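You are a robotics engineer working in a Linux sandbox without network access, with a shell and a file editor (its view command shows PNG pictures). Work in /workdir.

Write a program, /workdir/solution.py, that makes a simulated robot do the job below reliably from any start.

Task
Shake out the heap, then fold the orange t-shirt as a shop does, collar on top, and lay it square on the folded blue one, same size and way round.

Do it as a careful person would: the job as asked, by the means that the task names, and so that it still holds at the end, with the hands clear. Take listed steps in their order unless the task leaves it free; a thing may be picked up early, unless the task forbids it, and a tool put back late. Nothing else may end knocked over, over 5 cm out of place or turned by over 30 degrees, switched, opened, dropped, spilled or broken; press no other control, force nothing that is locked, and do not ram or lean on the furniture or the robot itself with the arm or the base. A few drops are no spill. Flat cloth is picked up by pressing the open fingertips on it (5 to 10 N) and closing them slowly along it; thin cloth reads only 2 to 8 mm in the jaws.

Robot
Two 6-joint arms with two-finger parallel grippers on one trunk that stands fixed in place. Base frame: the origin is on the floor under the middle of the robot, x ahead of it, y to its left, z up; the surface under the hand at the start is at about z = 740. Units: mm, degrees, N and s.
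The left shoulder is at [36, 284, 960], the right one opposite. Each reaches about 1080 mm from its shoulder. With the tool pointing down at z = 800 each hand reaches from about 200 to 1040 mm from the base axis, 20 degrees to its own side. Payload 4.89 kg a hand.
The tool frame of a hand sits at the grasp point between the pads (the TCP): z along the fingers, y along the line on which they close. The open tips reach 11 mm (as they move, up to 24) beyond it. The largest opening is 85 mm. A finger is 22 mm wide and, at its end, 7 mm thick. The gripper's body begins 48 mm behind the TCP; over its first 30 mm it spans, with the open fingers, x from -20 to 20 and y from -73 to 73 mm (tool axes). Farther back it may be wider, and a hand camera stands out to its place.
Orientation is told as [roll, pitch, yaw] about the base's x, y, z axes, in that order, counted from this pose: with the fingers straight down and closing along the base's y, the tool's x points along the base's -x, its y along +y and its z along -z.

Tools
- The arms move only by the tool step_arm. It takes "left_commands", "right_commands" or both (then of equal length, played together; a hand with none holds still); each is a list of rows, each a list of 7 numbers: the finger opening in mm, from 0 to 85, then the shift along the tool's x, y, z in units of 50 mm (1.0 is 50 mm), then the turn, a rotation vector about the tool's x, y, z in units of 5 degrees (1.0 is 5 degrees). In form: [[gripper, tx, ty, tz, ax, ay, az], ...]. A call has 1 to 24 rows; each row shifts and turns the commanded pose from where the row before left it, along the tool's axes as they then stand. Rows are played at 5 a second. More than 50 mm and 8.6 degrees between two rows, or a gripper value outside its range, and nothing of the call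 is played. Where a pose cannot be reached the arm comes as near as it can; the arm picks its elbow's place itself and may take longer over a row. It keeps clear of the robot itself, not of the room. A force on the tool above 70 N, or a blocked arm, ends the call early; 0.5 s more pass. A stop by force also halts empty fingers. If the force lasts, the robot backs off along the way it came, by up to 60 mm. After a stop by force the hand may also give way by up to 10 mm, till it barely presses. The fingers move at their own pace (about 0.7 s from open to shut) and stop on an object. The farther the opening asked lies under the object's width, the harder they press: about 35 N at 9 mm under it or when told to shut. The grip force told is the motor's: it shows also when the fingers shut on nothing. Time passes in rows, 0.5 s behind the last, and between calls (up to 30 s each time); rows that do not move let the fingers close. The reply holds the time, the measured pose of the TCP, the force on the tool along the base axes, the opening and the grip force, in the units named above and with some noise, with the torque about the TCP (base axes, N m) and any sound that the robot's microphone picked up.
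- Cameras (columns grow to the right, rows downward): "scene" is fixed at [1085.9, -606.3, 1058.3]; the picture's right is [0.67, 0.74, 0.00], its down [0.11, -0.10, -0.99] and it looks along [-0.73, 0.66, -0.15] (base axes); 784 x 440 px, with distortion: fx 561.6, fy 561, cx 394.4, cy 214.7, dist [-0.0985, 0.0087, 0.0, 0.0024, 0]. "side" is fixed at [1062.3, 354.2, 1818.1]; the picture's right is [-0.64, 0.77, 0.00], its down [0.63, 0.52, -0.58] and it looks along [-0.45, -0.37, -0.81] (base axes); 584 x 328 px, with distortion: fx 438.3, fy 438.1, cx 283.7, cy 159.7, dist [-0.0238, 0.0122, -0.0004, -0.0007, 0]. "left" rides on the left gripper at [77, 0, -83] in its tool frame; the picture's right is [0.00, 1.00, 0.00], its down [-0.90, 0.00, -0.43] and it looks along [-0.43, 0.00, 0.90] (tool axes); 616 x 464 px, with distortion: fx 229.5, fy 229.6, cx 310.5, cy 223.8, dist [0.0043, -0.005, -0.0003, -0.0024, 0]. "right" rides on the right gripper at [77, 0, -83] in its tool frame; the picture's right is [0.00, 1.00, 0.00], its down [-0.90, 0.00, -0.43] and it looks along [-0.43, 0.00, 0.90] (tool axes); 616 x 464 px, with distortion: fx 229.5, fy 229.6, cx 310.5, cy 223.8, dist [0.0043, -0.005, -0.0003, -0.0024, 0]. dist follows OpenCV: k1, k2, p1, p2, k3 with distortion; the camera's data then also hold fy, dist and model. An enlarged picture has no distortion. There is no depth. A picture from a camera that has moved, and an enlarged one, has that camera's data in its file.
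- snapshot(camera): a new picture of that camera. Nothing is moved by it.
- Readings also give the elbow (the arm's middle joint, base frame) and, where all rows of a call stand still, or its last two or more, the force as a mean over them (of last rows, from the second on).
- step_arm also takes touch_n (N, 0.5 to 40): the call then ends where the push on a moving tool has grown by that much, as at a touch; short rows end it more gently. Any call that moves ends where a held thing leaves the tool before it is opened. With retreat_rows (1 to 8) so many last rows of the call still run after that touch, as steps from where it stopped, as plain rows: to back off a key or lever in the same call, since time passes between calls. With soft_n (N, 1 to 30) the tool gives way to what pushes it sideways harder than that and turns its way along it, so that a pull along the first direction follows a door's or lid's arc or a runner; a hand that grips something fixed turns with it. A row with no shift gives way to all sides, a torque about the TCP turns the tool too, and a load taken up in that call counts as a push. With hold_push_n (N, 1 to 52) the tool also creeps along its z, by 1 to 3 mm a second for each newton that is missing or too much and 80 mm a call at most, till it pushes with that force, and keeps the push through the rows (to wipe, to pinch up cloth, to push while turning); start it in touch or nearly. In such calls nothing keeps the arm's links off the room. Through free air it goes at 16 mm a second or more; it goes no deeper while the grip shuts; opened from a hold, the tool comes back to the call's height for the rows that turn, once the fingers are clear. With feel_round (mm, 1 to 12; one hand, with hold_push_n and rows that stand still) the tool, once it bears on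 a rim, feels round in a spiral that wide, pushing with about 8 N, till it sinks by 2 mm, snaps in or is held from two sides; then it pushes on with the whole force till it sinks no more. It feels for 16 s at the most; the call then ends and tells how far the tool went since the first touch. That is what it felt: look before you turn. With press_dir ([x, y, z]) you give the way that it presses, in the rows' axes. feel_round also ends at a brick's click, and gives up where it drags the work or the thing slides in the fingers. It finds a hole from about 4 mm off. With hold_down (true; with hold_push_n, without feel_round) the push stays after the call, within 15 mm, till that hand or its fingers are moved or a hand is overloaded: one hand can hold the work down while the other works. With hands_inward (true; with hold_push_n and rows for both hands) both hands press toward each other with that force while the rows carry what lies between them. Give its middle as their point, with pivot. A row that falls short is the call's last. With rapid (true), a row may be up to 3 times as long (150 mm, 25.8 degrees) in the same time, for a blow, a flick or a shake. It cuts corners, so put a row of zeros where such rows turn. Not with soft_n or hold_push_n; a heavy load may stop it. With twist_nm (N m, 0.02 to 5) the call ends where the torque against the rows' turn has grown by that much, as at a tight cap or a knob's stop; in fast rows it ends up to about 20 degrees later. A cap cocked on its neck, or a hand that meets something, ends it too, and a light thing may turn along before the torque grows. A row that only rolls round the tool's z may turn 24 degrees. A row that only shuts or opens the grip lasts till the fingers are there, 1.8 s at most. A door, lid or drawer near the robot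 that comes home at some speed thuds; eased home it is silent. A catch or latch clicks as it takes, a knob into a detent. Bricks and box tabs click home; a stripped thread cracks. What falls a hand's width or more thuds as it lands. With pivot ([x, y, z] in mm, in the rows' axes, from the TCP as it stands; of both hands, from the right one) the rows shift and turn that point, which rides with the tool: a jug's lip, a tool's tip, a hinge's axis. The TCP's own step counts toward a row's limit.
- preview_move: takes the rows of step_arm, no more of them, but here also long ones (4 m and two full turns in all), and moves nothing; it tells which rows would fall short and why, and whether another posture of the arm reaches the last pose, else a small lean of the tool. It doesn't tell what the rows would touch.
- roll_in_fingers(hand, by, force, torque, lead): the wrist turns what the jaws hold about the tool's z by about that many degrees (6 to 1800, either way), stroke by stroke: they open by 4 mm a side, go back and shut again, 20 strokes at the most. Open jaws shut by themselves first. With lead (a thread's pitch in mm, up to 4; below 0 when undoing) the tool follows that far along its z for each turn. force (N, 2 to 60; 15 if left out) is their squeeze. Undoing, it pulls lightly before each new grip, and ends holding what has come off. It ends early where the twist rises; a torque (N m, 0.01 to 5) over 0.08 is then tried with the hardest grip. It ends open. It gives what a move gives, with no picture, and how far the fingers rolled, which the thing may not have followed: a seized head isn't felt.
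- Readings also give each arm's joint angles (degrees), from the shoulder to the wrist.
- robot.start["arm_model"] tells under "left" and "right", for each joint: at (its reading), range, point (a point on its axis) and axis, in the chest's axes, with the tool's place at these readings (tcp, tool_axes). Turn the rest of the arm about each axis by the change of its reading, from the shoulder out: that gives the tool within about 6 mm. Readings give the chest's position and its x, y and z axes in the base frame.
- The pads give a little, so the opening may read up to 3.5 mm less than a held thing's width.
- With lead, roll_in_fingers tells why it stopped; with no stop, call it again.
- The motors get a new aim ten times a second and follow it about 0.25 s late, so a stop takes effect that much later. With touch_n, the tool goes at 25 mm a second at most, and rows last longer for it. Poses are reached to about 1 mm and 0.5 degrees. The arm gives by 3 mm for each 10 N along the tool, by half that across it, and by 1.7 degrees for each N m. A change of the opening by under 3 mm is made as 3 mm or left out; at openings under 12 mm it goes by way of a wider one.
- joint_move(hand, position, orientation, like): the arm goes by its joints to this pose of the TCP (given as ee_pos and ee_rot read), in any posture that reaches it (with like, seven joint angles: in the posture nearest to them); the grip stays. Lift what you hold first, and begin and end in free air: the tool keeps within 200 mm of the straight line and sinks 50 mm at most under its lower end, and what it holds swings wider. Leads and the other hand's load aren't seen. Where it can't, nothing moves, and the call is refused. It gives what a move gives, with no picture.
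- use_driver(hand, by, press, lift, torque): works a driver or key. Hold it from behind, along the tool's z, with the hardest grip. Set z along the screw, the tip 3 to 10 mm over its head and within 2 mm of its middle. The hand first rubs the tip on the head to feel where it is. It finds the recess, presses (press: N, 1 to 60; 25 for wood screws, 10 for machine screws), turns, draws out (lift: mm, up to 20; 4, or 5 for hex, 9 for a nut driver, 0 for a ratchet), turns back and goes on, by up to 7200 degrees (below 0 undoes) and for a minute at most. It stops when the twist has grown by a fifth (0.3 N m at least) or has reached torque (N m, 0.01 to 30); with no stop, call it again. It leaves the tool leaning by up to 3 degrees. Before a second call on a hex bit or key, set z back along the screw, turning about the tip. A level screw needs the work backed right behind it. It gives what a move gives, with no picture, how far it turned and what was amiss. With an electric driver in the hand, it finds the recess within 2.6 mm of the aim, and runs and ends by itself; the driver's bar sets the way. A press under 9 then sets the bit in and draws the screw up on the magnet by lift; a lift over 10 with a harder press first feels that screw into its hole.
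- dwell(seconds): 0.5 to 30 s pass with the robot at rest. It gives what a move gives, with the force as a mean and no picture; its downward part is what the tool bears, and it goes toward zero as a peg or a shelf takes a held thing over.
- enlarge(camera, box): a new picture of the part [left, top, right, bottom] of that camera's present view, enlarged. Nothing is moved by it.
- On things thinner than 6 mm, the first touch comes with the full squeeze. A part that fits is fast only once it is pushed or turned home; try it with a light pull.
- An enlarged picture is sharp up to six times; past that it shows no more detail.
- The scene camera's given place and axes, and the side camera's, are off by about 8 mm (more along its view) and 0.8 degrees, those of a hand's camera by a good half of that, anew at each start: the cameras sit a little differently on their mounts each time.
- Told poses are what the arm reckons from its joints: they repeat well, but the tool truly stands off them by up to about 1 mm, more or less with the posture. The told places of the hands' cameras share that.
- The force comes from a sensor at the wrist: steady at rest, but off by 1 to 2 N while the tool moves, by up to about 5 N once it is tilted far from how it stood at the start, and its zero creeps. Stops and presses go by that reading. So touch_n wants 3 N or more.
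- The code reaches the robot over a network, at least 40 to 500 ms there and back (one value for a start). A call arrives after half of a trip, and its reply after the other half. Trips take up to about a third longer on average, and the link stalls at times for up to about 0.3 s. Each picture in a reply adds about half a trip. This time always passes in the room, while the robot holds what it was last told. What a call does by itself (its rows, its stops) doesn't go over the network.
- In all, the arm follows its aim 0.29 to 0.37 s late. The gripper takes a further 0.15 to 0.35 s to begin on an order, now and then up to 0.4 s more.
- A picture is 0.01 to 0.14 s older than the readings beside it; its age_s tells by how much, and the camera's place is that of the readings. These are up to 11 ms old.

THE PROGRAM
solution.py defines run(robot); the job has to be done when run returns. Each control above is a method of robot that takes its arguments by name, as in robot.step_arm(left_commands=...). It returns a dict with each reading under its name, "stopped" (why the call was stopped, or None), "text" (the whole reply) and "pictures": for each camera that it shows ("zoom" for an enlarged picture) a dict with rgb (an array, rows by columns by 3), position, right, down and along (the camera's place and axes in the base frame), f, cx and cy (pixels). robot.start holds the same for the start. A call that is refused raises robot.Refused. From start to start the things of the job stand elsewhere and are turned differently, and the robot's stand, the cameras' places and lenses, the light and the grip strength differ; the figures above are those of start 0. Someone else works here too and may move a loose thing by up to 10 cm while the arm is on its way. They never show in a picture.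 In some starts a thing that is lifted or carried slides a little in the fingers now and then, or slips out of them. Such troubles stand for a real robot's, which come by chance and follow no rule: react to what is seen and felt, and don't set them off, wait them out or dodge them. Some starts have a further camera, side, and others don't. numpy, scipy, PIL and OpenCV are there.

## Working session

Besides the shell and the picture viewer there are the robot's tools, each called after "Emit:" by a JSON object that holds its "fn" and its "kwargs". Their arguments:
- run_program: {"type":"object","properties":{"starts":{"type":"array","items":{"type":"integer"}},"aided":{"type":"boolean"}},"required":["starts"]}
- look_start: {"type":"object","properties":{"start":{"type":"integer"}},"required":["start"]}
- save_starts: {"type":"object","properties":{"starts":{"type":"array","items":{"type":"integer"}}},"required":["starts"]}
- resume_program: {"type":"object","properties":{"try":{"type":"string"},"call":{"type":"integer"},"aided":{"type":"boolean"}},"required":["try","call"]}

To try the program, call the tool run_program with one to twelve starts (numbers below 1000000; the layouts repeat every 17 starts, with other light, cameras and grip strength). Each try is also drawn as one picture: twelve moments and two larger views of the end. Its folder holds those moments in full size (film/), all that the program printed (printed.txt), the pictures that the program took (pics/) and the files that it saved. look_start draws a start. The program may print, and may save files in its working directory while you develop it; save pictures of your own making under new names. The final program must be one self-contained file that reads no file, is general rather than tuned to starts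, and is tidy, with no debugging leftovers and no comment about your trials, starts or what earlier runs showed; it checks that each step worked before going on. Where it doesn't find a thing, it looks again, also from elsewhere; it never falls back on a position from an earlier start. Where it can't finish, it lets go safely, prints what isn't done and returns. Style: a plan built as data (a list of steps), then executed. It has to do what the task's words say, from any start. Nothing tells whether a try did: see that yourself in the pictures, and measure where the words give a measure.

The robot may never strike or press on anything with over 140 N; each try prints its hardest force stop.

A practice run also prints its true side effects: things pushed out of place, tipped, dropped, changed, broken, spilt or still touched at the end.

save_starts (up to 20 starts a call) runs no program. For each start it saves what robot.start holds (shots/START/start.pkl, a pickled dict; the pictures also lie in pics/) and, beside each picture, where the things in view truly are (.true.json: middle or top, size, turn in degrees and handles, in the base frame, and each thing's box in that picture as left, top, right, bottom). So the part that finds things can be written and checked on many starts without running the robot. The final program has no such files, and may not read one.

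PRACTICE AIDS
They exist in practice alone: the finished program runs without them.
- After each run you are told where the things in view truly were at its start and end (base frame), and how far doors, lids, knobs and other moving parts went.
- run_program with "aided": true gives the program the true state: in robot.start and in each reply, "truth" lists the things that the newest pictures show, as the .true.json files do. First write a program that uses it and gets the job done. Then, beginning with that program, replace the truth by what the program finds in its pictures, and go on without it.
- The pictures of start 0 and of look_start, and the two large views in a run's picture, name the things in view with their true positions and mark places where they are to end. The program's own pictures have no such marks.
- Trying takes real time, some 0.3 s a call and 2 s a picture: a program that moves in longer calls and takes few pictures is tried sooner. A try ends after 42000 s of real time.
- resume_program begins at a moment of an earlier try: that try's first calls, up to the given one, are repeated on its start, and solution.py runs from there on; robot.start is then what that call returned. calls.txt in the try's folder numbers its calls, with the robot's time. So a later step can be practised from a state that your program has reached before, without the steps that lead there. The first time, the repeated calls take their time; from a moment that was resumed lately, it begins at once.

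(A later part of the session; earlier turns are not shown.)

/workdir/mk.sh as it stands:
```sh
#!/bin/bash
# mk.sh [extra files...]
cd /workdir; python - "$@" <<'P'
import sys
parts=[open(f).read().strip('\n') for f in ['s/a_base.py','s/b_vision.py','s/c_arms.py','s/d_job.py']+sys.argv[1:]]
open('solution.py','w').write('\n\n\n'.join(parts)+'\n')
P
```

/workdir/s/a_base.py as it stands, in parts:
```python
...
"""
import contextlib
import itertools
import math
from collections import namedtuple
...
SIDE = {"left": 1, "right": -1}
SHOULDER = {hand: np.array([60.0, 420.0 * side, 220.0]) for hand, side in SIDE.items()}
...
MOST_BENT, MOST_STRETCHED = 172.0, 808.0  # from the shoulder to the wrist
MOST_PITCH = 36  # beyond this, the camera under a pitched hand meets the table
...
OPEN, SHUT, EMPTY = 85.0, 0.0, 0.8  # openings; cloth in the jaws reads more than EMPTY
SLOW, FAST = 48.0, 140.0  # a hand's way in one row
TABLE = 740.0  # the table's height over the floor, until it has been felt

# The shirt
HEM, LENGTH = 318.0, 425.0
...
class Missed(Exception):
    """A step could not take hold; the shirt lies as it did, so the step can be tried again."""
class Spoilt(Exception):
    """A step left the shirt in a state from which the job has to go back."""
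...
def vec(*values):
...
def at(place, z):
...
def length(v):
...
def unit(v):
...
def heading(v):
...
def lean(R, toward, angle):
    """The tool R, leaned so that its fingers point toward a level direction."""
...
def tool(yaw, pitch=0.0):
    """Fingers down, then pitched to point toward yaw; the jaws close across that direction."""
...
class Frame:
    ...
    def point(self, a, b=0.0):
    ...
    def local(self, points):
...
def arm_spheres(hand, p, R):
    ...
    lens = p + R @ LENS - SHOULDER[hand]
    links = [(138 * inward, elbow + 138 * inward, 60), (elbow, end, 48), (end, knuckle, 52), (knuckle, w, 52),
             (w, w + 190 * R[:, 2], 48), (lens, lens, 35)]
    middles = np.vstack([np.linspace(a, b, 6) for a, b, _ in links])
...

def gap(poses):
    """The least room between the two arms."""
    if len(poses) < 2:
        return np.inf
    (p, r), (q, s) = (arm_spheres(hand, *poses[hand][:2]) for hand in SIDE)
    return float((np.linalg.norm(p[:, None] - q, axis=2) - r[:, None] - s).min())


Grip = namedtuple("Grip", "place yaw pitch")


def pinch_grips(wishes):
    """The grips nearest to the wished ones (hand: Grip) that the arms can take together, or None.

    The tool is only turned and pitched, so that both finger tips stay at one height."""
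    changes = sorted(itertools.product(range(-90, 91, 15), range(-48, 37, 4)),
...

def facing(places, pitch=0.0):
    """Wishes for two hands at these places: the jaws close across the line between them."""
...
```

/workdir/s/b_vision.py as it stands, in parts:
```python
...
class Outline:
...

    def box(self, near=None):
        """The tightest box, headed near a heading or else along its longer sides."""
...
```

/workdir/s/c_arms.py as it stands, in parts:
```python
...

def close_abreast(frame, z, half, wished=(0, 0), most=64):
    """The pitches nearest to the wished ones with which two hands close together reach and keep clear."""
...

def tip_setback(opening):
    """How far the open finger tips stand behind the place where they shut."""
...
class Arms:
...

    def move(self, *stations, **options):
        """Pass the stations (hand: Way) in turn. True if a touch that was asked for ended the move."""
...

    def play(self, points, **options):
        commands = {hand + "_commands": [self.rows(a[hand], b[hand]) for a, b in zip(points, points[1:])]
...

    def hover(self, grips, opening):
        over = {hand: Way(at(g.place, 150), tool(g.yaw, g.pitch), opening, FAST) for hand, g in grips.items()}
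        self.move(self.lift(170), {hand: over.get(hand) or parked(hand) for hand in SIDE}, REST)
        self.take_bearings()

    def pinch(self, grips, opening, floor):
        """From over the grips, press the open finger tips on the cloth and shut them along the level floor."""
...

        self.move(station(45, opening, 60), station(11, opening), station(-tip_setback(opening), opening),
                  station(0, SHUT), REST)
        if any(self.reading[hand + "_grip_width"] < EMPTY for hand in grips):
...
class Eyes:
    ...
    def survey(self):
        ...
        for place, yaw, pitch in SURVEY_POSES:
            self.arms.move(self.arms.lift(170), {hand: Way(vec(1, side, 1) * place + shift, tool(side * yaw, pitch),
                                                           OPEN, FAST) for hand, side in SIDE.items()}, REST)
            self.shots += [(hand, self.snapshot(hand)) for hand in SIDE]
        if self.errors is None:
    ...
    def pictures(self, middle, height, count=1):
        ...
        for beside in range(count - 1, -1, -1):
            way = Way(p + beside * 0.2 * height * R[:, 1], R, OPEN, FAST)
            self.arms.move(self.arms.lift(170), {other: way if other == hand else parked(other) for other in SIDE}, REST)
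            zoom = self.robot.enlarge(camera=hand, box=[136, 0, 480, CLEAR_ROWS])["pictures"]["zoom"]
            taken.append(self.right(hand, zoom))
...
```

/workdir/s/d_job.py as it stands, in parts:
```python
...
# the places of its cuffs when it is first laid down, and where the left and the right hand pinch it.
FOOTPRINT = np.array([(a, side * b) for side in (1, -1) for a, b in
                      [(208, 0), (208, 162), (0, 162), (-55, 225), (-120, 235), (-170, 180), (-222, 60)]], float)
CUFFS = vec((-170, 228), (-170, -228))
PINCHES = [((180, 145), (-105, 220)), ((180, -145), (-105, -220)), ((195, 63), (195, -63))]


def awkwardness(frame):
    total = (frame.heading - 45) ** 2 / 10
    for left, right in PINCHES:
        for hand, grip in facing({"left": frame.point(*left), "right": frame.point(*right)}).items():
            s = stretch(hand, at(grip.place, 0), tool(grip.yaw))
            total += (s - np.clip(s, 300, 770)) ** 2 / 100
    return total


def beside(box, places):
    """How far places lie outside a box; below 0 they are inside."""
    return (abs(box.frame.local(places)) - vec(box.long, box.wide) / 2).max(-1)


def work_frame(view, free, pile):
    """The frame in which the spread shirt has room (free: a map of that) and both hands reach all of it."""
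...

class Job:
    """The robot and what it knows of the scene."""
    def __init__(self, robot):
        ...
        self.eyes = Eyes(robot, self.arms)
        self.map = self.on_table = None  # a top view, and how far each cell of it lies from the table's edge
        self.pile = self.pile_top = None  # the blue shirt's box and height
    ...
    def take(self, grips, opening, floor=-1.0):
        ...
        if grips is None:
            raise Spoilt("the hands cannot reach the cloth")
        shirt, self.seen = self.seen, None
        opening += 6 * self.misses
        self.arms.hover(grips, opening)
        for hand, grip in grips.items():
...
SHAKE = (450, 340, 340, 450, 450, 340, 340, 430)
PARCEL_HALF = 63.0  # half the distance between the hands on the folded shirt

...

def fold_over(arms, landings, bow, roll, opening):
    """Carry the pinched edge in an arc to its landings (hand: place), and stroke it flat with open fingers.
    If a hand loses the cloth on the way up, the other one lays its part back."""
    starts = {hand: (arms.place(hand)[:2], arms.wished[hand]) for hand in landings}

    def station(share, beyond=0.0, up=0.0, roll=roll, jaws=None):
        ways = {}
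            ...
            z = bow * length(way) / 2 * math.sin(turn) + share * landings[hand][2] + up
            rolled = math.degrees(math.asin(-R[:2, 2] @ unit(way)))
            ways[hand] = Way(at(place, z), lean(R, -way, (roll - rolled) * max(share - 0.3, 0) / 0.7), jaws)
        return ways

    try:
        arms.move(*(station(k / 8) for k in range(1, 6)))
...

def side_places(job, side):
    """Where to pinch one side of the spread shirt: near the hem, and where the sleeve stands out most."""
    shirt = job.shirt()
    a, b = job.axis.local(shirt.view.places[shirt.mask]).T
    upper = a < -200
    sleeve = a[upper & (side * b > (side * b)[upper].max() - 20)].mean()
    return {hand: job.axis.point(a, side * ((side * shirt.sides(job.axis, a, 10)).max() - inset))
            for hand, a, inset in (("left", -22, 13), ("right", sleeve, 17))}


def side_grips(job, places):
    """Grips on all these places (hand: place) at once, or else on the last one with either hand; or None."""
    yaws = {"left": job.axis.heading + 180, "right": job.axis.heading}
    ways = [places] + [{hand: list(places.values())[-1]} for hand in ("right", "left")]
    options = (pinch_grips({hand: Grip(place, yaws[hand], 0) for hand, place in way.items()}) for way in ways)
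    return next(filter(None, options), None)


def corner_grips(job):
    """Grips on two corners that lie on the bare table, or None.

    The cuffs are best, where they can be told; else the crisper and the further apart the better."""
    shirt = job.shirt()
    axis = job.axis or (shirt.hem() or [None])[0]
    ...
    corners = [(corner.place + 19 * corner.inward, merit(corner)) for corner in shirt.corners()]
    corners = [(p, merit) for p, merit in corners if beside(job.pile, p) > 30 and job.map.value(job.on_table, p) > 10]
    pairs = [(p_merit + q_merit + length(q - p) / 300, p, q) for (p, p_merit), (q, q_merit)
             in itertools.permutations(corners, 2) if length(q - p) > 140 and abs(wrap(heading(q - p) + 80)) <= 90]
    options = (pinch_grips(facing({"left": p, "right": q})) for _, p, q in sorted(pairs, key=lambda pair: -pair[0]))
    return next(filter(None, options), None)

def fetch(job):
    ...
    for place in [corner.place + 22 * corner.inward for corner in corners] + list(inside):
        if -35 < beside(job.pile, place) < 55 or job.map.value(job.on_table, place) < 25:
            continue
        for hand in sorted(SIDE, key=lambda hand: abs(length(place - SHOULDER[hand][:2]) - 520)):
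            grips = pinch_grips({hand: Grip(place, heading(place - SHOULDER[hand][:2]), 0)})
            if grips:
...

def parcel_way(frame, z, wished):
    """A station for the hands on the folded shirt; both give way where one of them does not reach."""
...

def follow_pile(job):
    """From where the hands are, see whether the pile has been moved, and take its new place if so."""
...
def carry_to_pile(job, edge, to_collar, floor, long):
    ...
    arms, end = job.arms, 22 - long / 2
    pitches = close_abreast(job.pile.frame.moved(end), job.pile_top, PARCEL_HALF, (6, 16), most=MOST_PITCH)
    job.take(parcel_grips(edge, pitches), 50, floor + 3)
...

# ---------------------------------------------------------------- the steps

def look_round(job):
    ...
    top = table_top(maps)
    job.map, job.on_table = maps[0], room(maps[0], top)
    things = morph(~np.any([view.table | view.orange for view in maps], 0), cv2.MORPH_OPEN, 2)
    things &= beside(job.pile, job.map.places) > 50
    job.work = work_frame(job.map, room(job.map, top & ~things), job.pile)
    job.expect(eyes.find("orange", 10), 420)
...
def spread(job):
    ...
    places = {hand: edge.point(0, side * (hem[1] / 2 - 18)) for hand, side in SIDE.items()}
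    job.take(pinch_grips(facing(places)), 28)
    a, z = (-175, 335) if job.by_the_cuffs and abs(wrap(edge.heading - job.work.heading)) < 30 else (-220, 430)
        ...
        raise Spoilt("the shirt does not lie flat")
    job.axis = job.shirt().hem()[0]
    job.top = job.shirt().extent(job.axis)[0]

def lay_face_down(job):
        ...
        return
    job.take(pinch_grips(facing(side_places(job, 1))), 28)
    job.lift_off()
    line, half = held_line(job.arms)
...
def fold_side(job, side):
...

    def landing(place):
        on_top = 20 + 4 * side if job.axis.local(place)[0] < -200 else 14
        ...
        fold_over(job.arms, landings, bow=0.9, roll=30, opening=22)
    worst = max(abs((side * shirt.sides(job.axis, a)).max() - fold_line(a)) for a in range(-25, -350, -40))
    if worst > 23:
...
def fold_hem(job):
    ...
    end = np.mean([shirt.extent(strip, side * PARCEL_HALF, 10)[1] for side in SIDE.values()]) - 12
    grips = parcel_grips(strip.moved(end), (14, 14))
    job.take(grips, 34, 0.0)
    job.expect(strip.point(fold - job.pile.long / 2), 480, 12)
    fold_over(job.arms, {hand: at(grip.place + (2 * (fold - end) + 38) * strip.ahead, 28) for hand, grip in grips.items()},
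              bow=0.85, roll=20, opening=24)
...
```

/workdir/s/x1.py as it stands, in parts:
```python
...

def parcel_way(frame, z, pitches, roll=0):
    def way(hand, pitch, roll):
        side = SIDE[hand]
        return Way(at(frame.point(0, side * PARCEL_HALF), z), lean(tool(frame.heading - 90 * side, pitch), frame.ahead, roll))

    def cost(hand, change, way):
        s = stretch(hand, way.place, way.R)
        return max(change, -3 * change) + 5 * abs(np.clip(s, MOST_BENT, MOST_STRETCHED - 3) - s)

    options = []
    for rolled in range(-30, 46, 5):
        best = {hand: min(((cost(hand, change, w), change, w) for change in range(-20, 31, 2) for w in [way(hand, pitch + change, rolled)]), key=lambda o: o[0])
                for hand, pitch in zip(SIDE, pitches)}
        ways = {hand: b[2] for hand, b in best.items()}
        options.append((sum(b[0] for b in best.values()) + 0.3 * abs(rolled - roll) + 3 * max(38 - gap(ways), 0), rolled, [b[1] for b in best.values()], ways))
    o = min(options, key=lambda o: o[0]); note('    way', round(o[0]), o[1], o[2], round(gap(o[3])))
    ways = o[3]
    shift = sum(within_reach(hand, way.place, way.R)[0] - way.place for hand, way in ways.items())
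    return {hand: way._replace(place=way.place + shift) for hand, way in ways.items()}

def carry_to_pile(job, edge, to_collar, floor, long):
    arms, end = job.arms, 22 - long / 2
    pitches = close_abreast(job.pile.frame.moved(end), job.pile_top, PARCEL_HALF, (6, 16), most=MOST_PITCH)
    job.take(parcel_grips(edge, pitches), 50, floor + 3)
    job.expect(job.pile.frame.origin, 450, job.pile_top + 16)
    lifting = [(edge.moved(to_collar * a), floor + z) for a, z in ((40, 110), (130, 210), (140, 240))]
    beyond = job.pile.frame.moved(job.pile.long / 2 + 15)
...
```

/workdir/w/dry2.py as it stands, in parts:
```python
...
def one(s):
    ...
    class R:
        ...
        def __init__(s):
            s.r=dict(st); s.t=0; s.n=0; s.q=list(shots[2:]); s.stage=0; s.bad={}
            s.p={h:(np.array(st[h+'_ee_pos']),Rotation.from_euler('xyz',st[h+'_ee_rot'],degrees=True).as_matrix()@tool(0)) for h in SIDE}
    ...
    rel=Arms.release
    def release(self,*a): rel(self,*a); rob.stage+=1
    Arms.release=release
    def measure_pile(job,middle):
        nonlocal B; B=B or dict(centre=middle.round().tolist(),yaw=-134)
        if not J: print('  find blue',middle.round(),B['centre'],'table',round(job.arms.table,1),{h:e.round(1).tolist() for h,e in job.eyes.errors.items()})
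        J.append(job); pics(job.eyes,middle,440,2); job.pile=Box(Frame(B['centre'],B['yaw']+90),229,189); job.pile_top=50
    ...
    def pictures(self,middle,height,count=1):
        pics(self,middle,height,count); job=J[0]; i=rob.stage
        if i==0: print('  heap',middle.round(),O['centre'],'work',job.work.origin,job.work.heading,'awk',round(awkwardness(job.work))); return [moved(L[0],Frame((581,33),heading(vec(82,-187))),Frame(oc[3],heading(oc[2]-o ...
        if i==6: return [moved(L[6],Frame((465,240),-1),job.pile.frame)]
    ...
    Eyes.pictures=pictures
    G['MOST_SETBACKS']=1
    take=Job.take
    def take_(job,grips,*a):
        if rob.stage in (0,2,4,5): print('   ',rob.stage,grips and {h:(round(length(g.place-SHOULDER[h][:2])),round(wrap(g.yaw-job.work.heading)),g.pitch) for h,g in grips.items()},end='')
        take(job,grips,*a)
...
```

View /workdir/w/o.jpg

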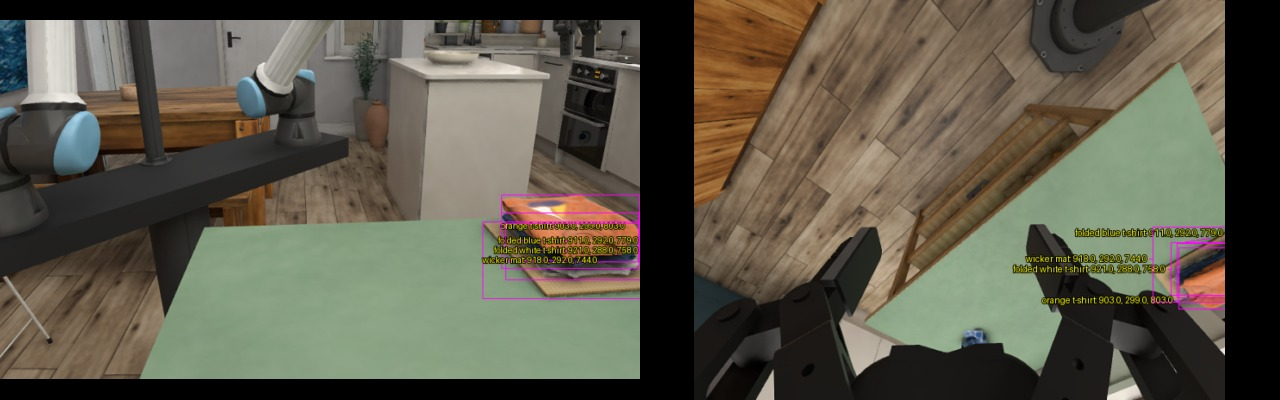

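```bash
cd /workdir && tail -n 9 runs/012_start15/log.txt | cut -c1-200; echo; grep -A12 "^LOOK 1 " runs/012_start4/log.txt | tail -n 11 | cut -c1-230; echo;  grep -A10 "^LOOK 1 " runs/012_start15/log.txt | tail -n 9 | cut -c1-230
```

```text
  70s w686 n3  |l [468, -95, 402] [0, 0, -35] F[1, -1, 0] w4.0 |r [860, -368, 400] [-2, 3, 145] F[-1, 1, 0] w4.0
  72s w735 n8  |l [476, -100, 431] [0, 0, -35] F[1, 0, -1] w4.0 |r [852, -363, 431] [-4, 5, 145] F[0, 1, -1] w4.0
  76s w807 n13  |l [345, -287, 12] [0, 0, -35] F[1, 0, 0] w4.0 |r [721, -551, 12] [0, 0, 145] F[0, 1, 0] w4.0
  78s w837 n3  |l [339, -283, 65] [0, 0, -35] F[0, 0, 0] w45.6 |r [728, -556, 64] [0, 0, 145] F[0, 0, 0] w44.8
  79s w841 n9  |l [338, -283, 166] [0, 0, -35] F[0, 0, 0] w45.6 |r [727, -556, 169] [0, 0, 145] F[0, 0, 0] w44.8
  TROUBLE Spoilt the arms did not get there (out of reach)
  82s w845 n2  |l [338, -283, 166] [0, 0, -35] F[0, 0, 0] w40.4 |r [728, -556, 170] [0, 0, 145] F[0, 0, 0] w40.0
  82s w848 n1  |l [338, -283, 167] [0, 0, -35] F[0, 0, 0] w40.4 |r [727, -556, 171] [0, 0, 145] F[0, 0, 0] w40.0
  86s w856 n9  |l [417, 601, 417] [0, 0, 0] F[0, 1, 0] w84.8 |r [420, -599, 422] [0, 0, 0] F[0, 1, 1] w85.2

   glance 0 0 seen 1.0
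   glance 15 0 seen 1.0
  29s w177 n6  |l [707, 9, 4] [0, -1, -36] F[-1, -2, 12] w2.4 |r [870, -107, 2] [0, 0, 144] F[-1, -1, 5] w2.7
  32s w254 n7  |l [661, 68, 400] [0, 0, -55] F[0, 0, -1] w2.4 |r [777, -97, 401] [-1, 0, 125] F[0, 0, -1] w2.7
  35s w341 n14 stopped in row 8 (left hand): the force on the tool changed by as much |l [622, 125, 399] [0, 0, -55] F[0, 0, 0] w2.4 |r [817, -154, 400] [-4, 1, 125] F[0, 0, 0] w2.4
  38s w385 n8  |l [628, 115, 430] [0, 0, -55] F[0, 0, -1] w2.4 |r [812, -146, 430] [-7, 2, 125] F[0, 1, -1] w2.4
  43s w478 n21  |l [743, 195, 7] [0, 0, -55] F[0, -1, 1] w2.4 |r [926, -65, 7] [-5, 1, 125] F[0, 0, 0] w2.4
  45s w511 n3  |l [739, 202, 66] [0, 0, -55] F[0, 0, 0] w45.6 |r [929, -71, 66] [-6, 1, 125] F[0, 0, 0] w44.9
  47s w517 n7  |l [423, 600, 420] [0, 0, 0] F[0, 0, 0] w85.3 |r [627, -76, 540] [0, -4, 32] F[0, 0, 0] w84.7
LOOK 2 orange z 3.0 area 83060 print 3 whole True box [738.8 -30.2] -53.0 402x285 {'centre': [743.0, 1.0, 752.0], 'corners': [[524.0, 26.0, 742.0], [712.0, -210.0, 751.0], [926.0, -140.0, 750.0], [725.0, 209.0, 746.0]], 'own_corne
STEP spread the shirt

   glance 0 0 seen 1.0
   glance 0 0 seen 1.0
  28s w117 n6  |l [613, -286, 3] [0, 0, -47] F[-1, 0, 8] w2.4 |r [757, -440, 3] [0, 0, 133] F[1, 2, 9] w3.2
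  31s w190 n7  |l [579, -172, 400] [0, -6, -35] F[0, 0, 0] w2.4 |r [752, -291, 400] [0, -6, 145] F[0, 0, 0] w3.2
  37s w323 n14 stopped in row 14 (left hand): the force on the tool changed by as muc |l [476, -99, 400] [0, 0, -35] F[2, -2, 0] w2.4 |r [855, -364, 400] [-2, 2, 145] F[-2, 2, 0] w3.2
  40s w393 n8  |l [483, -102, 429] [0, 0, -35] F[1, -1, 0] w2.4 |r [846, -357, 431] [-3, 4, 145] F[-1, 1, 0] w3.2
  44s w457 n13  |l [350, -289, 12] [0, 0, -35] F[1, 0, 1] w2.4 |r [713, -547, 14] [0, 0, 145] F[-1, 1, 0] w3.2
  46s w488 n3  |l [343, -285, 64] [0, 0, -35] F[0, 0, 0] w45.2 |r [721, -552, 67] [0, 0, 145] F[0, 0, 0] w45.6
  49s w498 n9  |l [419, 602, 424] [0, 0, 0] F[0, 0, 0] w84.8 |r [667, -269, 527] [0, 5, 14] F[-1, 0, 0] w85.2
```

```bash
cd /workdir && cp -r s s_012 && python - <<'E'
exec(open('w/ed.py').read())
edit('s/a_base.py',[
('TABLE = 740.0  # the table\'s height over the floor, until it has been felt\n',
 'TABLE = 740.0  # the table\'s height over the floor, until it has been felt\nWORKTOP = 180.0  # furniture beside the table may stand so much higher\n'),
('(elbow, end, 48), (end, knuckle, 52), (knuckle, w, 52),\n             (w, w + 190 * R[:, 2], 48), (lens, lens, 35)]',
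 '(elbow, end, 48), (end - 20 * inward, knuckle, 52),\n             (knuckle, w, 52), (w, w + 190 * R[:, 2], 48), (lens, lens, 35)]'),
(('def gap(poses)','Grip = namedtuple'),'''def gap(poses):
    """The least room between the two arms."""
    if len(poses) < 2:
        return np.inf
    (p, r), (q, s) = (arm_spheres(hand, *poses[hand][:2]) for hand in SIDE)
    return float((np.linalg.norm(p[:, None] - q, axis=2) - r[:, None] - s).min())


def clears(hand, p, R, on_table):
    """Whether forearm and wrist are over the table wherever they come lower than a worktop."""
    middles, radii = (values[6:24] for values in arm_spheres(hand, p, R))
    return ((middles[:, 2] - radii > WORKTOP) | (on_table(middles[:, :2]) > radii)).all()


'''),
(('def pinch_grips(','def facing('),'''def pinch_grips(wishes, on_table):
    """The grips nearest to the wished ones (hand: Grip) that the arms can take together, or None.

    The tool is only turned and pitched, so that both finger tips stay at one height."""
    def pose(grip):
        return at(grip.place, 0), tool(grip.yaw, grip.pitch)

    changes = sorted(itertools.product(range(-90, 91, 15), range(-48, 37, 4)),
                     key=lambda change: math.hypot(change[0] / 2.5, change[1]))
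    for apart in (0, 8, 16, 24):
        grips = {}
        for hand, (place, yaw, pitch) in wishes.items():
            options = (Grip(place, yaw + turn, min(pitch + apart + more, MOST_PITCH)) for turn, more in changes)
            grips[hand] = next((g for g in options if reaches(hand, *pose(g)) and clears(hand, *pose(g), on_table)), None)
        if any(grip is None for grip in grips.values()):
            return None
        if gap({hand: pose(grip) for hand, grip in grips.items()}) > 32:
            return grips
    return None


'''),
])
edit('s/c_arms.py',[
(('def close_abreast(','def tip_setback'),'''def misreach(hand, way):
    """By how much the arm is too short or too long for a way point."""
    s = stretch(hand, way.place, way.R)
    return abs(np.clip(s, MOST_BENT, MOST_STRETCHED - 4) - s)


def close_abreast(frame, z, half, wished):
    """The pitches nearest to the wished ones with which two hands close together reach and keep clear."""
    def poses(pitches):
        return abreast(frame, z, half, pitches=pitches)

    def within(hand):
        misfit = {pitch: misreach(hand, poses((pitch, pitch))[hand]) for pitch in range(-20, MOST_PITCH + 1, 2)}
        return [pitch for pitch in misfit if misfit[pitch] == min(misfit.values())]

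    options = sorted(itertools.product(*map(within, SIDE)), key=lambda pitches: length(vec(*pitches) - wished))
    return next((pitches for pitches in options if gap(poses(pitches)) > 38), max(options, key=sum))


'''),
(('    def move(self, *stations','    def play('),'''    def path(self, stations):
        """The way points through the stations (hand: Way), and the last station with its gaps filled."""
        rapid = any(way.stride > SLOW for station in stations for way in station.values())
        points, now = [self.aim], {hand: self.aim[hand]._replace(R=self.wished[hand]) for hand in SIDE}
        for station in stations:
            then = {hand: Way(*(old if new is None else new for old, new in zip(now[hand], station.get(hand, Way()))))
                    for hand in SIDE}
            stride = min((way.stride for way in station.values()), default=SLOW)
            points += self.leg(points[-1], now, then, stride, rapid)
            now = then
        return points, now, rapid

    def move(self, *stations, **options):
        """Pass the stations in turn. True if a touch that was asked for ended the move."""
        points, last, rapid = self.path(stations)
        self.wished = {hand: last[hand].R for hand in SIDE}
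        return any(self.play(points[first:first + 25], rapid=rapid, **options) for first in range(0, len(points) - 1, 24))

    def travel(self, ways):
        """Rise and go through free air; a hand without a way parks. Where the arms would meet, one goes first."""
        goal = {hand: ways.get(hand) or parked(hand) for hand in SIDE}
        routes = [[self.lift(170), *first, goal, REST] for first in [[]] + [[{hand: goal[hand]}] for hand in SIDE]]
        self.move(*max(routes, key=lambda route: np.minimum([gap(ways) - 45 for ways in self.path(route)[0]], 0).sum()))

'''),
(('    def hover(','    def pinch('),'''    def hover(self, grips, opening):
        self.travel({hand: Way(at(g.place, 150), tool(g.yaw, g.pitch), opening, FAST) for hand, g in grips.items()})
        self.take_bearings()

'''),
('self.move(station(45, opening, 60), station(11, opening), station(-tip_setback(opening), opening),\n                  station(0, SHUT), REST)',
 'self.move(station(60, opening), station(11, opening, 25), station(-tip_setback(opening), opening),\n                  station(0, SHUT), REST)'),
('''            self.arms.move(self.arms.lift(170), {hand: Way(vec(1, side, 1) * place + shift, tool(side * yaw, pitch),
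                                                           OPEN, FAST) for hand, side in SIDE.items()}, REST)
''','''            self.arms.travel({hand: Way(vec(1, side, 1) * place + shift, tool(side * yaw, pitch), OPEN, FAST)
                              for hand, side in SIDE.items()})
'''),
('''            way = Way(p + beside * 0.2 * height * R[:, 1], R, OPEN, FAST)
            self.arms.move(self.arms.lift(170), {other: way if other == hand else parked(other) for other in SIDE}, REST)
''','''            self.arms.travel({hand: Way(p + beside * 0.2 * height * R[:, 1], R, OPEN, FAST)})
'''),
])
edit('s/b_vision.py',[
('    def box(self, near=None):','''    def neck(self, axis):
        """The middle between the two points of the collar, at the far end of a hem's frame."""
        a, b = axis.local(self.ring).T
        return np.mean([self.ring[np.argmin(a + 1000 * (abs(side * b - 65) > 45))] for side in (1, -1)], 0)

    def box(self, near=None):'''),
])
edit('s/d_job.py',[
(('FOOTPRINT = ','def beside('),'''FOOTPRINT = np.array([(a, side * b) for side in (1, -1) for a, b in
                      [(208, 0), (208, 80), *((a, 162) for a in range(208, -1, -26)),
                       (-55, 225), (-120, 235), (-170, 180), (-222, 60)]], float)
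CUFFS = vec((-170, 228), (-170, -228))
PINCHES = [((180, 145), (-105, 220)), ((195, 63), (195, -63))]
FAR_HEM, FAR_SLEEVE = (180, -145), (-105, -220)


def awkwardness(frame):
    """How hard the arms have to stretch; where the left hand misses the far corner, the right one takes it."""
    def strain(hand, place):
        s = stretch(hand, at(frame.point(*place), 0), tool(0))
        return (s - np.clip(s, 300, 770)) ** 2 / 100

    return ((frame.heading - 45) ** 2 / 10 + sum(strain("left", left) + strain("right", right) for left, right in PINCHES)
            + strain("right", FAR_SLEEVE) + min(strain("left", FAR_HEM), 70 + strain("right", FAR_HEM)))


'''),
('self.map = self.on_table = None  # a top view, and how far each cell of it lies from the table\'s edge',
 'self.on_table = None  # tells how far places lie within the table\'s edge'),
('''            raise Spoilt("the hands cannot reach the cloth")
''','''            raise Spoilt("the hands cannot reach the cloth")
        if floor < 20 and any(beside(self.pile, grip.place) < 20 for grip in grips.values()):
            raise Spoilt("the cloth lies on the pile")
'''),
('''def fold_over(arms, landings, bow, roll, opening):''','''def fold_over(job, landings, bow, roll, opening):'''),
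('''    starts = {hand: (arms.place(hand)[:2], arms.wished[hand]) for hand in landings}

    def station(share, beyond=0.0, up=0.0, roll=roll, jaws=None):''','''    arms = job.arms
    starts = {hand: (arms.place(hand)[:2], arms.wished[hand]) for hand in landings}

    def station(share, beyond=0.0, up=0.0, roll=roll, jaws=None):'''),
('''            rolled = math.degrees(math.asin(-R[:2, 2] @ unit(way)))
            ways[hand] = Way(at(place, z), lean(R, -way, (roll - rolled) * max(share - 0.3, 0) / 0.7), jaws)
''','''            rolled = math.degrees(math.asin(-R[:2, 2] @ unit(way)))
            leans = [lean(R, -way, (roll - less - rolled) * max(share - 0.3, 0) / 0.7) for less in range(0, 31, 3)]
            S = next((S for S in leans if clears(hand, at(place, z), S, job.on_table)), leans[-1])
            ways[hand] = Way(at(place, z), S, jaws)
'''),
(('def side_places(','def corner_grips('),'''def side_places(job, side):
    """Where to pinch one side of the spread shirt: where the sleeve stands out most, and by the hem's corner."""
    shirt = job.shirt()
    a, b = job.axis.local(shirt.view.places[shirt.mask]).T
    upper = a < -200
    sleeve = a[upper & (side * b > (side * b)[upper].max() - 20)].mean()
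    hem = a[np.argmax(a + side * b)] - 25
    return {part: job.axis.point(a, side * ((side * shirt.sides(job.axis, a, 10)).max() - inset))
            for part, a, inset in (("sleeve", sleeve, 17), ("hem", hem, 13))}


def side_grips(job, places):
    """Who takes which of the places (hand: part) and with what grips: all at once if that can be, else the first."""
    yaws = {"left": job.axis.heading + 180, "right": job.axis.heading}
    singly = [{hand: next(iter(places))} for hand in ("right", "left")]
    for parts in [{"left": "hem", "right": "sleeve"}] * (len(places) == 2) + singly:
        grips = pinch_grips({hand: Grip(places[part], yaws[hand], 0) for hand, part in parts.items()}, job.on_table)
        if grips:
            return parts, grips
    raise Spoilt("the hands cannot reach the cloth")


'''),
('job.map.value(job.on_table, p) > 10','job.on_table(p) > 10'),
('''    options = (pinch_grips(facing({"left": p, "right": q})) for _, p, q in sorted(pairs, key=lambda pair: -pair[0]))
''','''    options = (pinch_grips(facing({"left": p, "right": q}), job.on_table)
               for _, p, q in sorted(pairs, key=lambda pair: -pair[0]))
'''),
('job.map.value(job.on_table, place) < 25','job.on_table(place) < 25'),
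('heading(place - SHOULDER[hand][:2]), 0)})','heading(place - SHOULDER[hand][:2]), 0)}, job.on_table)'),
(('def parcel_way(','def follow_pile('),'''def parcel_way(frame, z, pitches, roll=0):
    """A station for the hands on the folded shirt, as near to these pitches and this roll as the arms reach.

    Rolling about the shirt's edge does no harm; a change of pitch twists it, and one outward opens its folds."""
    def rolled(angle):
        ways, cost = {}, 0.3 * abs(angle - roll)
        for (hand, side), pitch in zip(SIDE.items(), pitches):
            options = {change: Way(at(frame.point(0, side * PARCEL_HALF), z),
                                   lean(tool(frame.heading - 90 * side, pitch + change), frame.ahead, angle))
                       for change in range(-20, 31, 2)}
            costs = {change: max(change, -3 * change) + 5 * misreach(hand, way) for change, way in options.items()}
            ways[hand], cost = options[min(costs, key=costs.get)], cost + min(costs.values())
        return cost + 3 * max(38 - gap(ways), 0), ways

    ways = min(map(rolled, range(-30, 46, 5)), key=lambda option: option[0])[1]
    shift = sum(within_reach(hand, way.place, way.R)[0] - way.place for hand, way in ways.items())
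    return {hand: way._replace(place=way.place + shift) for hand, way in ways.items()}


def parcel_grips(job, frame, wished):
    pitches = close_abreast(frame, 0, PARCEL_HALF, wished)
    return pinch_grips({hand: Grip(frame.point(0, side * PARCEL_HALF), frame.heading - 90 * side, pitch)
                        for (hand, side), pitch in zip(SIDE.items(), pitches)}, job.on_table)


'''),
(('    pitches = close_abreast(job.pile.frame.moved(end)','# ---------------------------------------------------------------- the steps'),
'''    grips = parcel_grips(job, edge, close_abreast(job.pile.frame.moved(end), job.pile_top, PARCEL_HALF, (6, 16)))
    job.take(grips, 50, floor + 3)
    job.expect(job.pile.frame.origin, 450, job.pile_top + 16)
    pitches = [grips[hand].pitch for hand in SIDE]
    lifting = [(edge.moved(to_collar * a), floor + z) for a, z in ((40, 110), (130, 210), (140, 240))]
    beyond = job.pile.frame.moved(job.pile.long / 2 + 15)
    crossing = swing(lifting[-1][0], beyond, job.pile_top + vec(235, 210))
    arms.move(*(parcel_way(frame, z, pitches) for frame, z in [*lifting, *crossing]))
    follow_pile(job)

    def station(a, z):
        return parcel_way(job.pile.frame.moved(end + a), job.pile_top + z, pitches, roll=20)

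    arms.move(station(170, 170), station(115, 135), station(38, 60), station(0, 15))
    arms.release(both(Way(opening=36)), station(-18, 24), station(-45, 24), station(-45, 100))


'''),
('''    job.map, job.on_table = maps[0], room(maps[0], top)
''','''    job.on_table = functools.partial(maps[0].value, room(maps[0], top))
'''),
('job.map.places) > 50','maps[0].places) > 50'),
('work_frame(job.map, room(job.map, top & ~things), job.pile)','work_frame(maps[0], room(maps[0], top & ~things), job.pile)'),
('job.take(pinch_grips(facing(places)), 28)','job.take(pinch_grips(facing(places), job.on_table), 28)'),
('''    job.axis = job.shirt().hem()[0]
''','''    hem = job.shirt().hem()[0]
    job.axis = Frame(hem.origin, heading(hem.origin - job.shirt().neck(hem)))
'''),
('''    job.take(pinch_grips(facing(side_places(job, 1))), 28)
''','''    places = side_places(job, 1)
    job.take(pinch_grips(facing({"left": places["hem"], "right": places["sleeve"]}), job.on_table), 28)
'''),
(('    def landing(place):','    worst = max('),'''    def landing(part, place):
        on_top = 20 + 4 * side if part == "sleeve" else 14
        return at(place - side * (2 * outside(place) - 15 + 5 * side) * job.axis.left, on_top)

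    landings = {part: landing(part, place) for part, place in side_places(job, side).items()}
    for rounds_left in (3, 2, 1, 0):
        shirt = job.shirt()
        if abs(shirt.extent(job.axis) - (job.top, 15)).max() > 28:
            raise Spoilt("the shirt has shifted")
        places = {part: place for part, place in side_places(job, side).items() if outside(place) > 14}
        if not places or not rounds_left:
            break
        parts, grips = side_grips(job, places)
        if len(places) > len(parts):
            landings["hem"] += at(TAUT * job.axis.ahead, 0)
        job.take(grips, 28)
        fold_over(job, {hand: landings.pop(part, landing(part, places[part])) for hand, part in parts.items()},
                  bow=0.9, roll=30, opening=22)
'''),
('PARCEL_HALF = 63.0','TAUT = 14.0\nPARCEL_HALF = 63.0'),
('parcel_grips(strip.moved(end), (14, 14))','parcel_grips(job, strip.moved(end), (14, 14))'),
('fold_over(job.arms, {hand: at(grip.place','fold_over(job, {hand: at(grip.place'),
])
edit('s/a_base.py',[('import contextlib\n','import contextlib\nimport functools\n')])
edit('w/dry2.py',[("G['MOST_SETBACKS']=1","G['MOST_SETBACKS']=0"),("if rob.stage in (0,2,4,5)","if rob.stage in (2,4,5)"),("        if not J: print('  find blue'","        if 0: print('  find blue'")])
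E
./mk.sh; python w/dry2.py 15 13 4 28 5 8 1 0 2 3 7 10 14 16 2>&1 | cut -c1-600
```

```text
15
  heap [ 689. -357.] [688.0, -353.0, 772.0] work [ 700. -370.] 55 awk 97
    2 {'right': (779, 1, 0)}    4 {'left': (838, -179, 0), 'right': (423, 1, 0)}    5 {'left': (914, -91, 14), 'right': (835, 89, 14)}fold up the hem: the table is not in view
Not done: fold up the hem, lay it on the pile, square it up
  done 132 56 cpu 4 {(0, 15): (2, (48, 637, 782)), (0, 16): (3, (23, 651, 780)), (1, 17): (1, (-3, 677, 802)), (1, 20): (2, (51, 679, 804)), (5, 47): (5, (79, 582, 806)), (5, 48): (6, (83, 545, 807)), (6, 49): (1, (77, 577, 806))}
13
  heap [ 683. -183.] [679.0, -181.0, 772.0] work [ 660. -320.] 45 awk 72
    2 {'right': (696, 1, 0)}    4 {'left': (809, -179, 0), 'right': (429, 1, 0)}    5 {'left': (890, -91, 14), 'right': (822, 89, 14)}fold up the hem: the table is not in view
Not done: fold up the hem, lay it on the pile, square it up
  done 131 56 cpu 4 {(5, 47): (1, (58, 425, 772)), (5, 48): (1, (58, 425, 772))}
4
  heap [783. -69.] [776.0, -64.0, 772.0] work [ 690. -190.] 45 awk 74
    2 {'left': (1040, 121, -36), 'right': (715, 1, 0)}    4 {'left': (761, -179, 0), 'right': (525, 1, 0)}    5 {'left': (843, -91, 14), 'right': (892, 89, 10)}fold up the hem: the table is not in view
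Not done: fold up the hem, lay it on the pile, square it up
  done 130 56 cpu 4 {(2, 26): (1, (119, 480, 735)), (2, 27): (3, (97, 415, 707)), (2, 28): (7, (86, 422, 732)), (3, 29): (1, (86, 465, 751))}
28
  heap [ 605. -209.] [603.0, -207.0, 772.0] work [ 660. -300.] 45 awk 70
    2 {'right': (693, 1, 0)}    4 {'left': (796, -179, 0), 'right': (439, 1, 0)}    5 {'left': (878, -91, 14), 'right': (827, 89, 14)}fold up the hem: the table is not in view
Not done: fold up the hem, lay it on the pile, square it up
  done 131 56 cpu 4 {}
5
  heap [830. -91.] [826.0, -89.0, 772.0] work [630. -80.] 55 awk 17
    2 {'left': (904, -179, 0), 'right': (705, 1, 0)}    4 {'left': (619, -179, 0), 'right': (520, 1, 0)}    5 {'left': (701, -91, 14), 'right': (885, 89, 12)}fold up the hem: the table is not in view
Not done: fold up the hem, lay it on the pile, square it up
  done 126 54 cpu 4 {}
8
  heap [ 770. -102.] [767.0, -97.0, 772.0] work [ 600. -110.] 55 awk 12
    2 {'left': (893, -179, 0), 'right': (671, 1, 0)}    4 {'left': (606, -179, 0), 'right': (478, 1, 0)}    5 {'left': (687, -91, 14), 'right': (844, 89, 14)}fold up the hem: the table is not in view
Not done: fold up the hem, lay it on the pile, square it up
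  done 126 54 cpu 4 {}
1
  heap [794.   1.] [781.0, 4.0, 772.0] work [590. -40.] 45 awk 0
    2 {'left': (876, -179, 0), 'right': (634, 1, 0)}    4 {'left': (605, -179, 0), 'right': (568, 1, 0)}    5 {'left': (688, -91, 14), 'right': (875, 89, 14)}fold up the hem: the table is not in view
Not done: fold up the hem, lay it on the pile, square it up
  done 126 54 cpu 4 {}
0
  heap [746. -13.] [742.0, -9.0, 772.0] work [ 540. -130.] 45 awk 0
    2 {'left': (883, -179, 0), 'right': (569, 1, 0)}    4 {'left': (601, -179, 0), 'right': (465, 1, 0)}    5 {'left': (683, -91, 14), 'right': (784, 89, 14)}fold up the hem: the table is not in view
Not done: fold up the hem, lay it on the pile, square it up
  done 127 54 cpu 4 {}
2
  heap [ 624. -129.] [621.0, -122.0, 772.0] work [ 530. -200.] 40 awk 34
    2 {'left': (933, 166, -12), 'right': (535, 1, 0)}    4 {'left': (651, -179, 0), 'right': (423, 1, 0)}    5 {'left': (733, -91, 14), 'right': (742, 89, 14)}fold up the hem: the table is not in view
Not done: fold up the hem, lay it on the pile, square it up
  done 128 54 cpu 4 {(5, 45): (1, (28, 244, 589)), (5, 46): (1, (28, 244, 589))}
3
  heap [627. -53.] [626.0, -50.0, 772.0] work [ 590. -170.] 55 awk 26
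    2 {'left': (917, 166, -4), 'right': (654, 1, 0)}    4 {'left': (629, -179, 0), 'right': (427, 1, 0)}    5 {'left': (708, -91, 14), 'right': (804, 89, 14)}fold up the hem: the table is not in view
Not done: fold up the hem, lay it on the pile, square it up
  done 127 54 cpu 4 {}
7
  heap [ 772. -101.] [768.0, -96.0, 772.0] work [ 570. -100.] 45 awk 2
    2 {'left': (890, -179, 0), 'right': (602, 1, 0)}    4 {'left': (612, -179, 0), 'right': (507, 1, 0)}    5 {'left': (695, -91, 14), 'right': (825, 89, 14)}fold up the hem: the table is not in view
Not done: fold up the hem, lay it on the pile, square it up
  done 127 54 cpu 4 {}
10
  heap [556. -82.] [556.0, -78.0, 772.0] work [ 540. -150.] 45 awk 3
    2 {'left': (895, -179, 0), 'right': (567, 1, 0)}    4 {'left': (612, -179, 0), 'right': (449, 1, 0)}    5 {'left': (694, -91, 14), 'right': (774, 89, 14)}fold up the hem: the table is not in view
Not done: fold up the hem, lay it on the pile, square it up
  done 127 54 cpu 4 {}
14
  heap [570. -92.] [570.0, -87.0, 772.0] work [ 540. -150.] 45 awk 3
    2 {'left': (895, -179, 0), 'right': (567, 1, 0)}    4 {'left': (612, -179, 0), 'right': (449, 1, 0)}    5 {'left': (694, -91, 14), 'right': (774, 89, 14)}fold up the hem: the table is not in view
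Not done: fold up the hem, lay it on the pile, square it up
  done 127 54 cpu 4 {}
16
  heap [800.  16.] [790.0, 21.0, 772.0] work [610.   0.] 45 awk 3
    2 {'left': (875, -179, 0), 'right': (664, 1, 0)}    4 {'left': (611, -179, 0), 'right': (612, 1, 0)}    5 {'left': (693, -91, 14), 'right': (914, 89, -4)}fold up the hem: the table is not in view
Not done: fold up the hem, lay it on the pile, square it up
  done 126 54 cpu 4 {}
```

```bash
cd /workdir && python - <<'E'
exec(open('w/ed.py').read())
edit('s/d_job.py',[
(('def work_frame(','class Job:'),'''def crowding(frame):
    """How near the arms come to each other while they lay the shirt out."""
    stations = (abreast(frame.moved(a), z, half, pitches=(0, 0)) for a, z, half in ((-170, 12, 224), (-175, 335, 139)))
    return sum(max(60 - gap({hand: within_reach(hand, *way[:2]) for hand, way in ways.items()}), 0) for ways in stations)


def work_frame(view, free, pile):
    """The frame in which the spread shirt has room (free: a map of that) and both hands reach all of it."""
    options = []
    for origin in view.places[::2, ::2][(free[::2, ::2] > 160) & (view.places[::2, ::2, 0] < 800)]:
        for angle in range(30, 60, 5):
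            frame = Frame(origin, angle)
            outline, cuffs = (origin + points @ np.array([frame.ahead, frame.left]) for points in (FOOTPRINT, CUFFS))
            margin = min(view.value(free, outline).min(), beside(pile, np.vstack([outline, cuffs])).min() - 20)
            if margin > 4:
                options.append((max(35 - margin, 0) ** 2 / 15 + awkwardness(frame), frame))
    if not options:
        raise Missed("the table has no room for the shirt")
    options.sort(key=lambda option: option[0])
    return min(options[:200], key=lambda option: option[0] + crowding(option[1]))[1]


'''),
('rounds_left in (3, 2, 1, 0):\n        shirt = job.shirt()\n        if abs(shirt.extent','rounds_left in (3, 2, 1, 0):\n        shirt = job.shirt()\n        if abs(shirt.extent'),
])
edit('w/dry2.py',[("job=J[0]; i=rob.stage\n","job=J[0]; i=rob.stage=rob.look\n"),("s.stage=0;","s.stage=s.look=0;"),
("def release(self,*a): rel(self,*a); rob.stage+=1","def release(self,*a): rel(self,*a); rob.stage+=1; rob.look=min(rob.look+1,rob.cap)\n    def cap(k,st):\n        def f(job,*a): rob.cap=k; st.action(job,*a)\n        return st._replace(action=f)\n    G['PLAN']=[cap(k,st) for k,st in zip((0,1,2,2,3,4,5,6,6),PLAN)]")])
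E
./mk.sh; python w/dry2.py 15 13 4 28 2 2>&1 | cut -c1-600; python - <<'E'
import pickle,glob
for s in (15,32,13,30,4,21):
    d=pickle.load(open(sorted(glob.glob(f'/workdir/runs/0*_start{s}/survey.pkl'))[-1],'rb')); print(s,d[0][1]['f'],d[0][1]['cx'])
E
```

```text
15
  heap [ 689. -357.] [688.0, -353.0, 772.0] work [ 700. -350.] 50 awk 93
    2 {'right': (759, 1, 0)}    4 {'left': (841, -179, 0), 'right': (440, 1, 0)}    5 {'left': (920, -91, 14), 'right': (847, 89, 14)}    5 {'left': (929, -92, 6), 'right': (693, 88, 16)}The shirt lies on the pile: 245 by 201 mm, its edges within 15 mm.
  done 142 59 cpu 5 {(5, 47): (3, (74, 522, 807)), (5, 48): (5, (74, 508, 806)), (6, 49): (1, (80, 549, 804))}
13
  heap [ 683. -183.] [679.0, -181.0, 772.0] work [ 660. -310.] 45 awk 70
    2 {'right': (694, 1, 0)}    4 {'left': (802, -179, 0), 'right': (434, 1, 0)}    5 {'left': (884, -91, 14), 'right': (825, 89, 14)}    5 {'left': (875, -92, 6), 'right': (655, 88, 16)}The shirt lies on the pile: 244 by 202 mm, its edges within 15 mm.
  done 142 59 cpu 5 {(5, 47): (1, (59, 422, 763)), (5, 48): (1, (59, 422, 763))}
4
  heap [783. -69.] [776.0, -64.0, 772.0] work [ 690. -190.] 45 awk 74
    2 {'left': (1040, 121, -36), 'right': (715, 1, 0)}    4 {'left': (761, -179, 0), 'right': (525, 1, 0)}    5 {'left': (843, -91, 14), 'right': (892, 89, 10)}    5 {'left': (809, -92, 6), 'right': (709, 88, 16)}The shirt lies on the pile: 245 by 201 mm, its edges within 15 mm.
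  done 141 59 cpu 5 {(2, 26): (1, (119, 480, 735)), (2, 27): (3, (97, 415, 707)), (2, 28): (7, (86, 422, 732)), (3, 29): (1, (86, 465, 751))}
28
  heap [ 605. -209.] [603.0, -207.0, 772.0] work [ 660. -300.] 45 awk 70
    2 {'right': (693, 1, 0)}    4 {'left': (796, -179, 0), 'right': (439, 1, 0)}    5 {'left': (878, -91, 14), 'right': (827, 89, 14)}    5 {'left': (867, -92, 6), 'right': (656, 88, 16)}The shirt lies on the pile: 245 by 201 mm, its edges within 15 mm.
  done 142 59 cpu 5 {(5, 56): (1, (59, 171, 301))}
2
  heap [ 624. -129.] [621.0, -122.0, 772.0] work [ 530. -200.] 45 awk 27
    2 {'left': (918, 166, -4), 'right': (555, 1, 0)}    4 {'left': (632, -179, 0), 'right': (403, 1, 0)}    5 {'left': (714, -91, 14), 'right': (742, 89, 14)}    5 {'left': (708, -92, 6), 'right': (554, 88, 16)}The shirt lies on the pile: 245 by 201 mm, its edges within 15 mm.
  done 139 57 cpu 5 {(5, 45): (1, (22, 269, 614)), (5, 46): (1, (22, 269, 614)), (5, 53): (1, (59, 171, 424))}
15 229.5 310.5
32 229.5 310.5
13 229.5 310.5
30 229.5 310.5
4 229.5 310.5
21 229.5 310.5
```

```bash
cd /workdir && python - <<'E'
exec(open('/workdir/solution.py').read())
for l,r in (((339,-283),(728,-556)),((343,-285),(721,-552))):
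    print([round(gap({'left':(at(l,z),tool(-35)),'right':(at(r,z),tool(145))})) for z in (12,65,120,170)])
    p,R=view_pose('right',vec(630,-280),640); pk=parked('left')
    def it(a,A,b,B,t): return a+t*(b-a),A@turned(t*turn_between(A,B))
    print([round(gap({'left':it(at(l,170),tool(-35),pk.place,pk.R,t),'right':it(at(r,170),tool(145),p,R,t)})) for t in (0,.07,.14,.28,.42)])
import json,glob
for s in (15,32,13,30,4,21):
    d=sorted(glob.glob(f'/workdir/runs/0*_start{s}'))[-1]; print(s,d,sorted(glob.glob(d+'/pics/*scene*.json'))[:1], sorted(glob.glob(d+'/pics/*'))[:2])
E
grep -n "^3[5-9] \|^4[0-9] " runs/012_start15/calls.txt | tail -n 8
```

```text
[38, 29, 15, 12]
[12, 56, 103, 208, 320]
[42, 33, 20, 17]
[17, 59, 105, 209, 320]
15 /workdir/runs/012_start15 ['/workdir/runs/012_start15/pics/000_scene.json'] ['/workdir/runs/012_start15/pics/000_left.json', '/workdir/runs/012_start15/pics/000_left.png']
32 /workdir/runs/011_start32 ['/workdir/runs/011_start32/pics/000_scene.json'] ['/workdir/runs/011_start32/pics/000_left.json', '/workdir/runs/011_start32/pics/000_left.png']
13 /workdir/runs/012_start13 ['/workdir/runs/012_start13/pics/000_scene.json'] ['/workdir/runs/012_start13/pics/000_left.json', '/workdir/runs/012_start13/pics/000_left.png']
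30 /workdir/runs/011_start30 ['/workdir/runs/011_start30/pics/000_scene.json'] ['/workdir/runs/011_start30/pics/000_left.json', '/workdir/runs/011_start30/pics/000_left.png']
4 /workdir/runs/012_start4 ['/workdir/runs/012_start4/pics/000_scene.json'] ['/workdir/runs/012_start4/pics/000_left.json', '/workdir/runs/012_start4/pics/000_left.png']
21 /workdir/runs/011_start21 ['/workdir/runs/011_start21/pics/000_scene.json'] ['/workdir/runs/011_start21/pics/000_left.json', '/workdir/runs/011_start21/pics/000_left.png']
42:42 66.3 s step_arm
43:43 68.5 s step_arm
44:44 70.0 s step_arm
45:45 72.3 s step_arm
46:46 75.6 s step_arm
47:47 77.5 s step_arm
48:48 79.2 s step_arm
49:49 81.5 s step_arm
```

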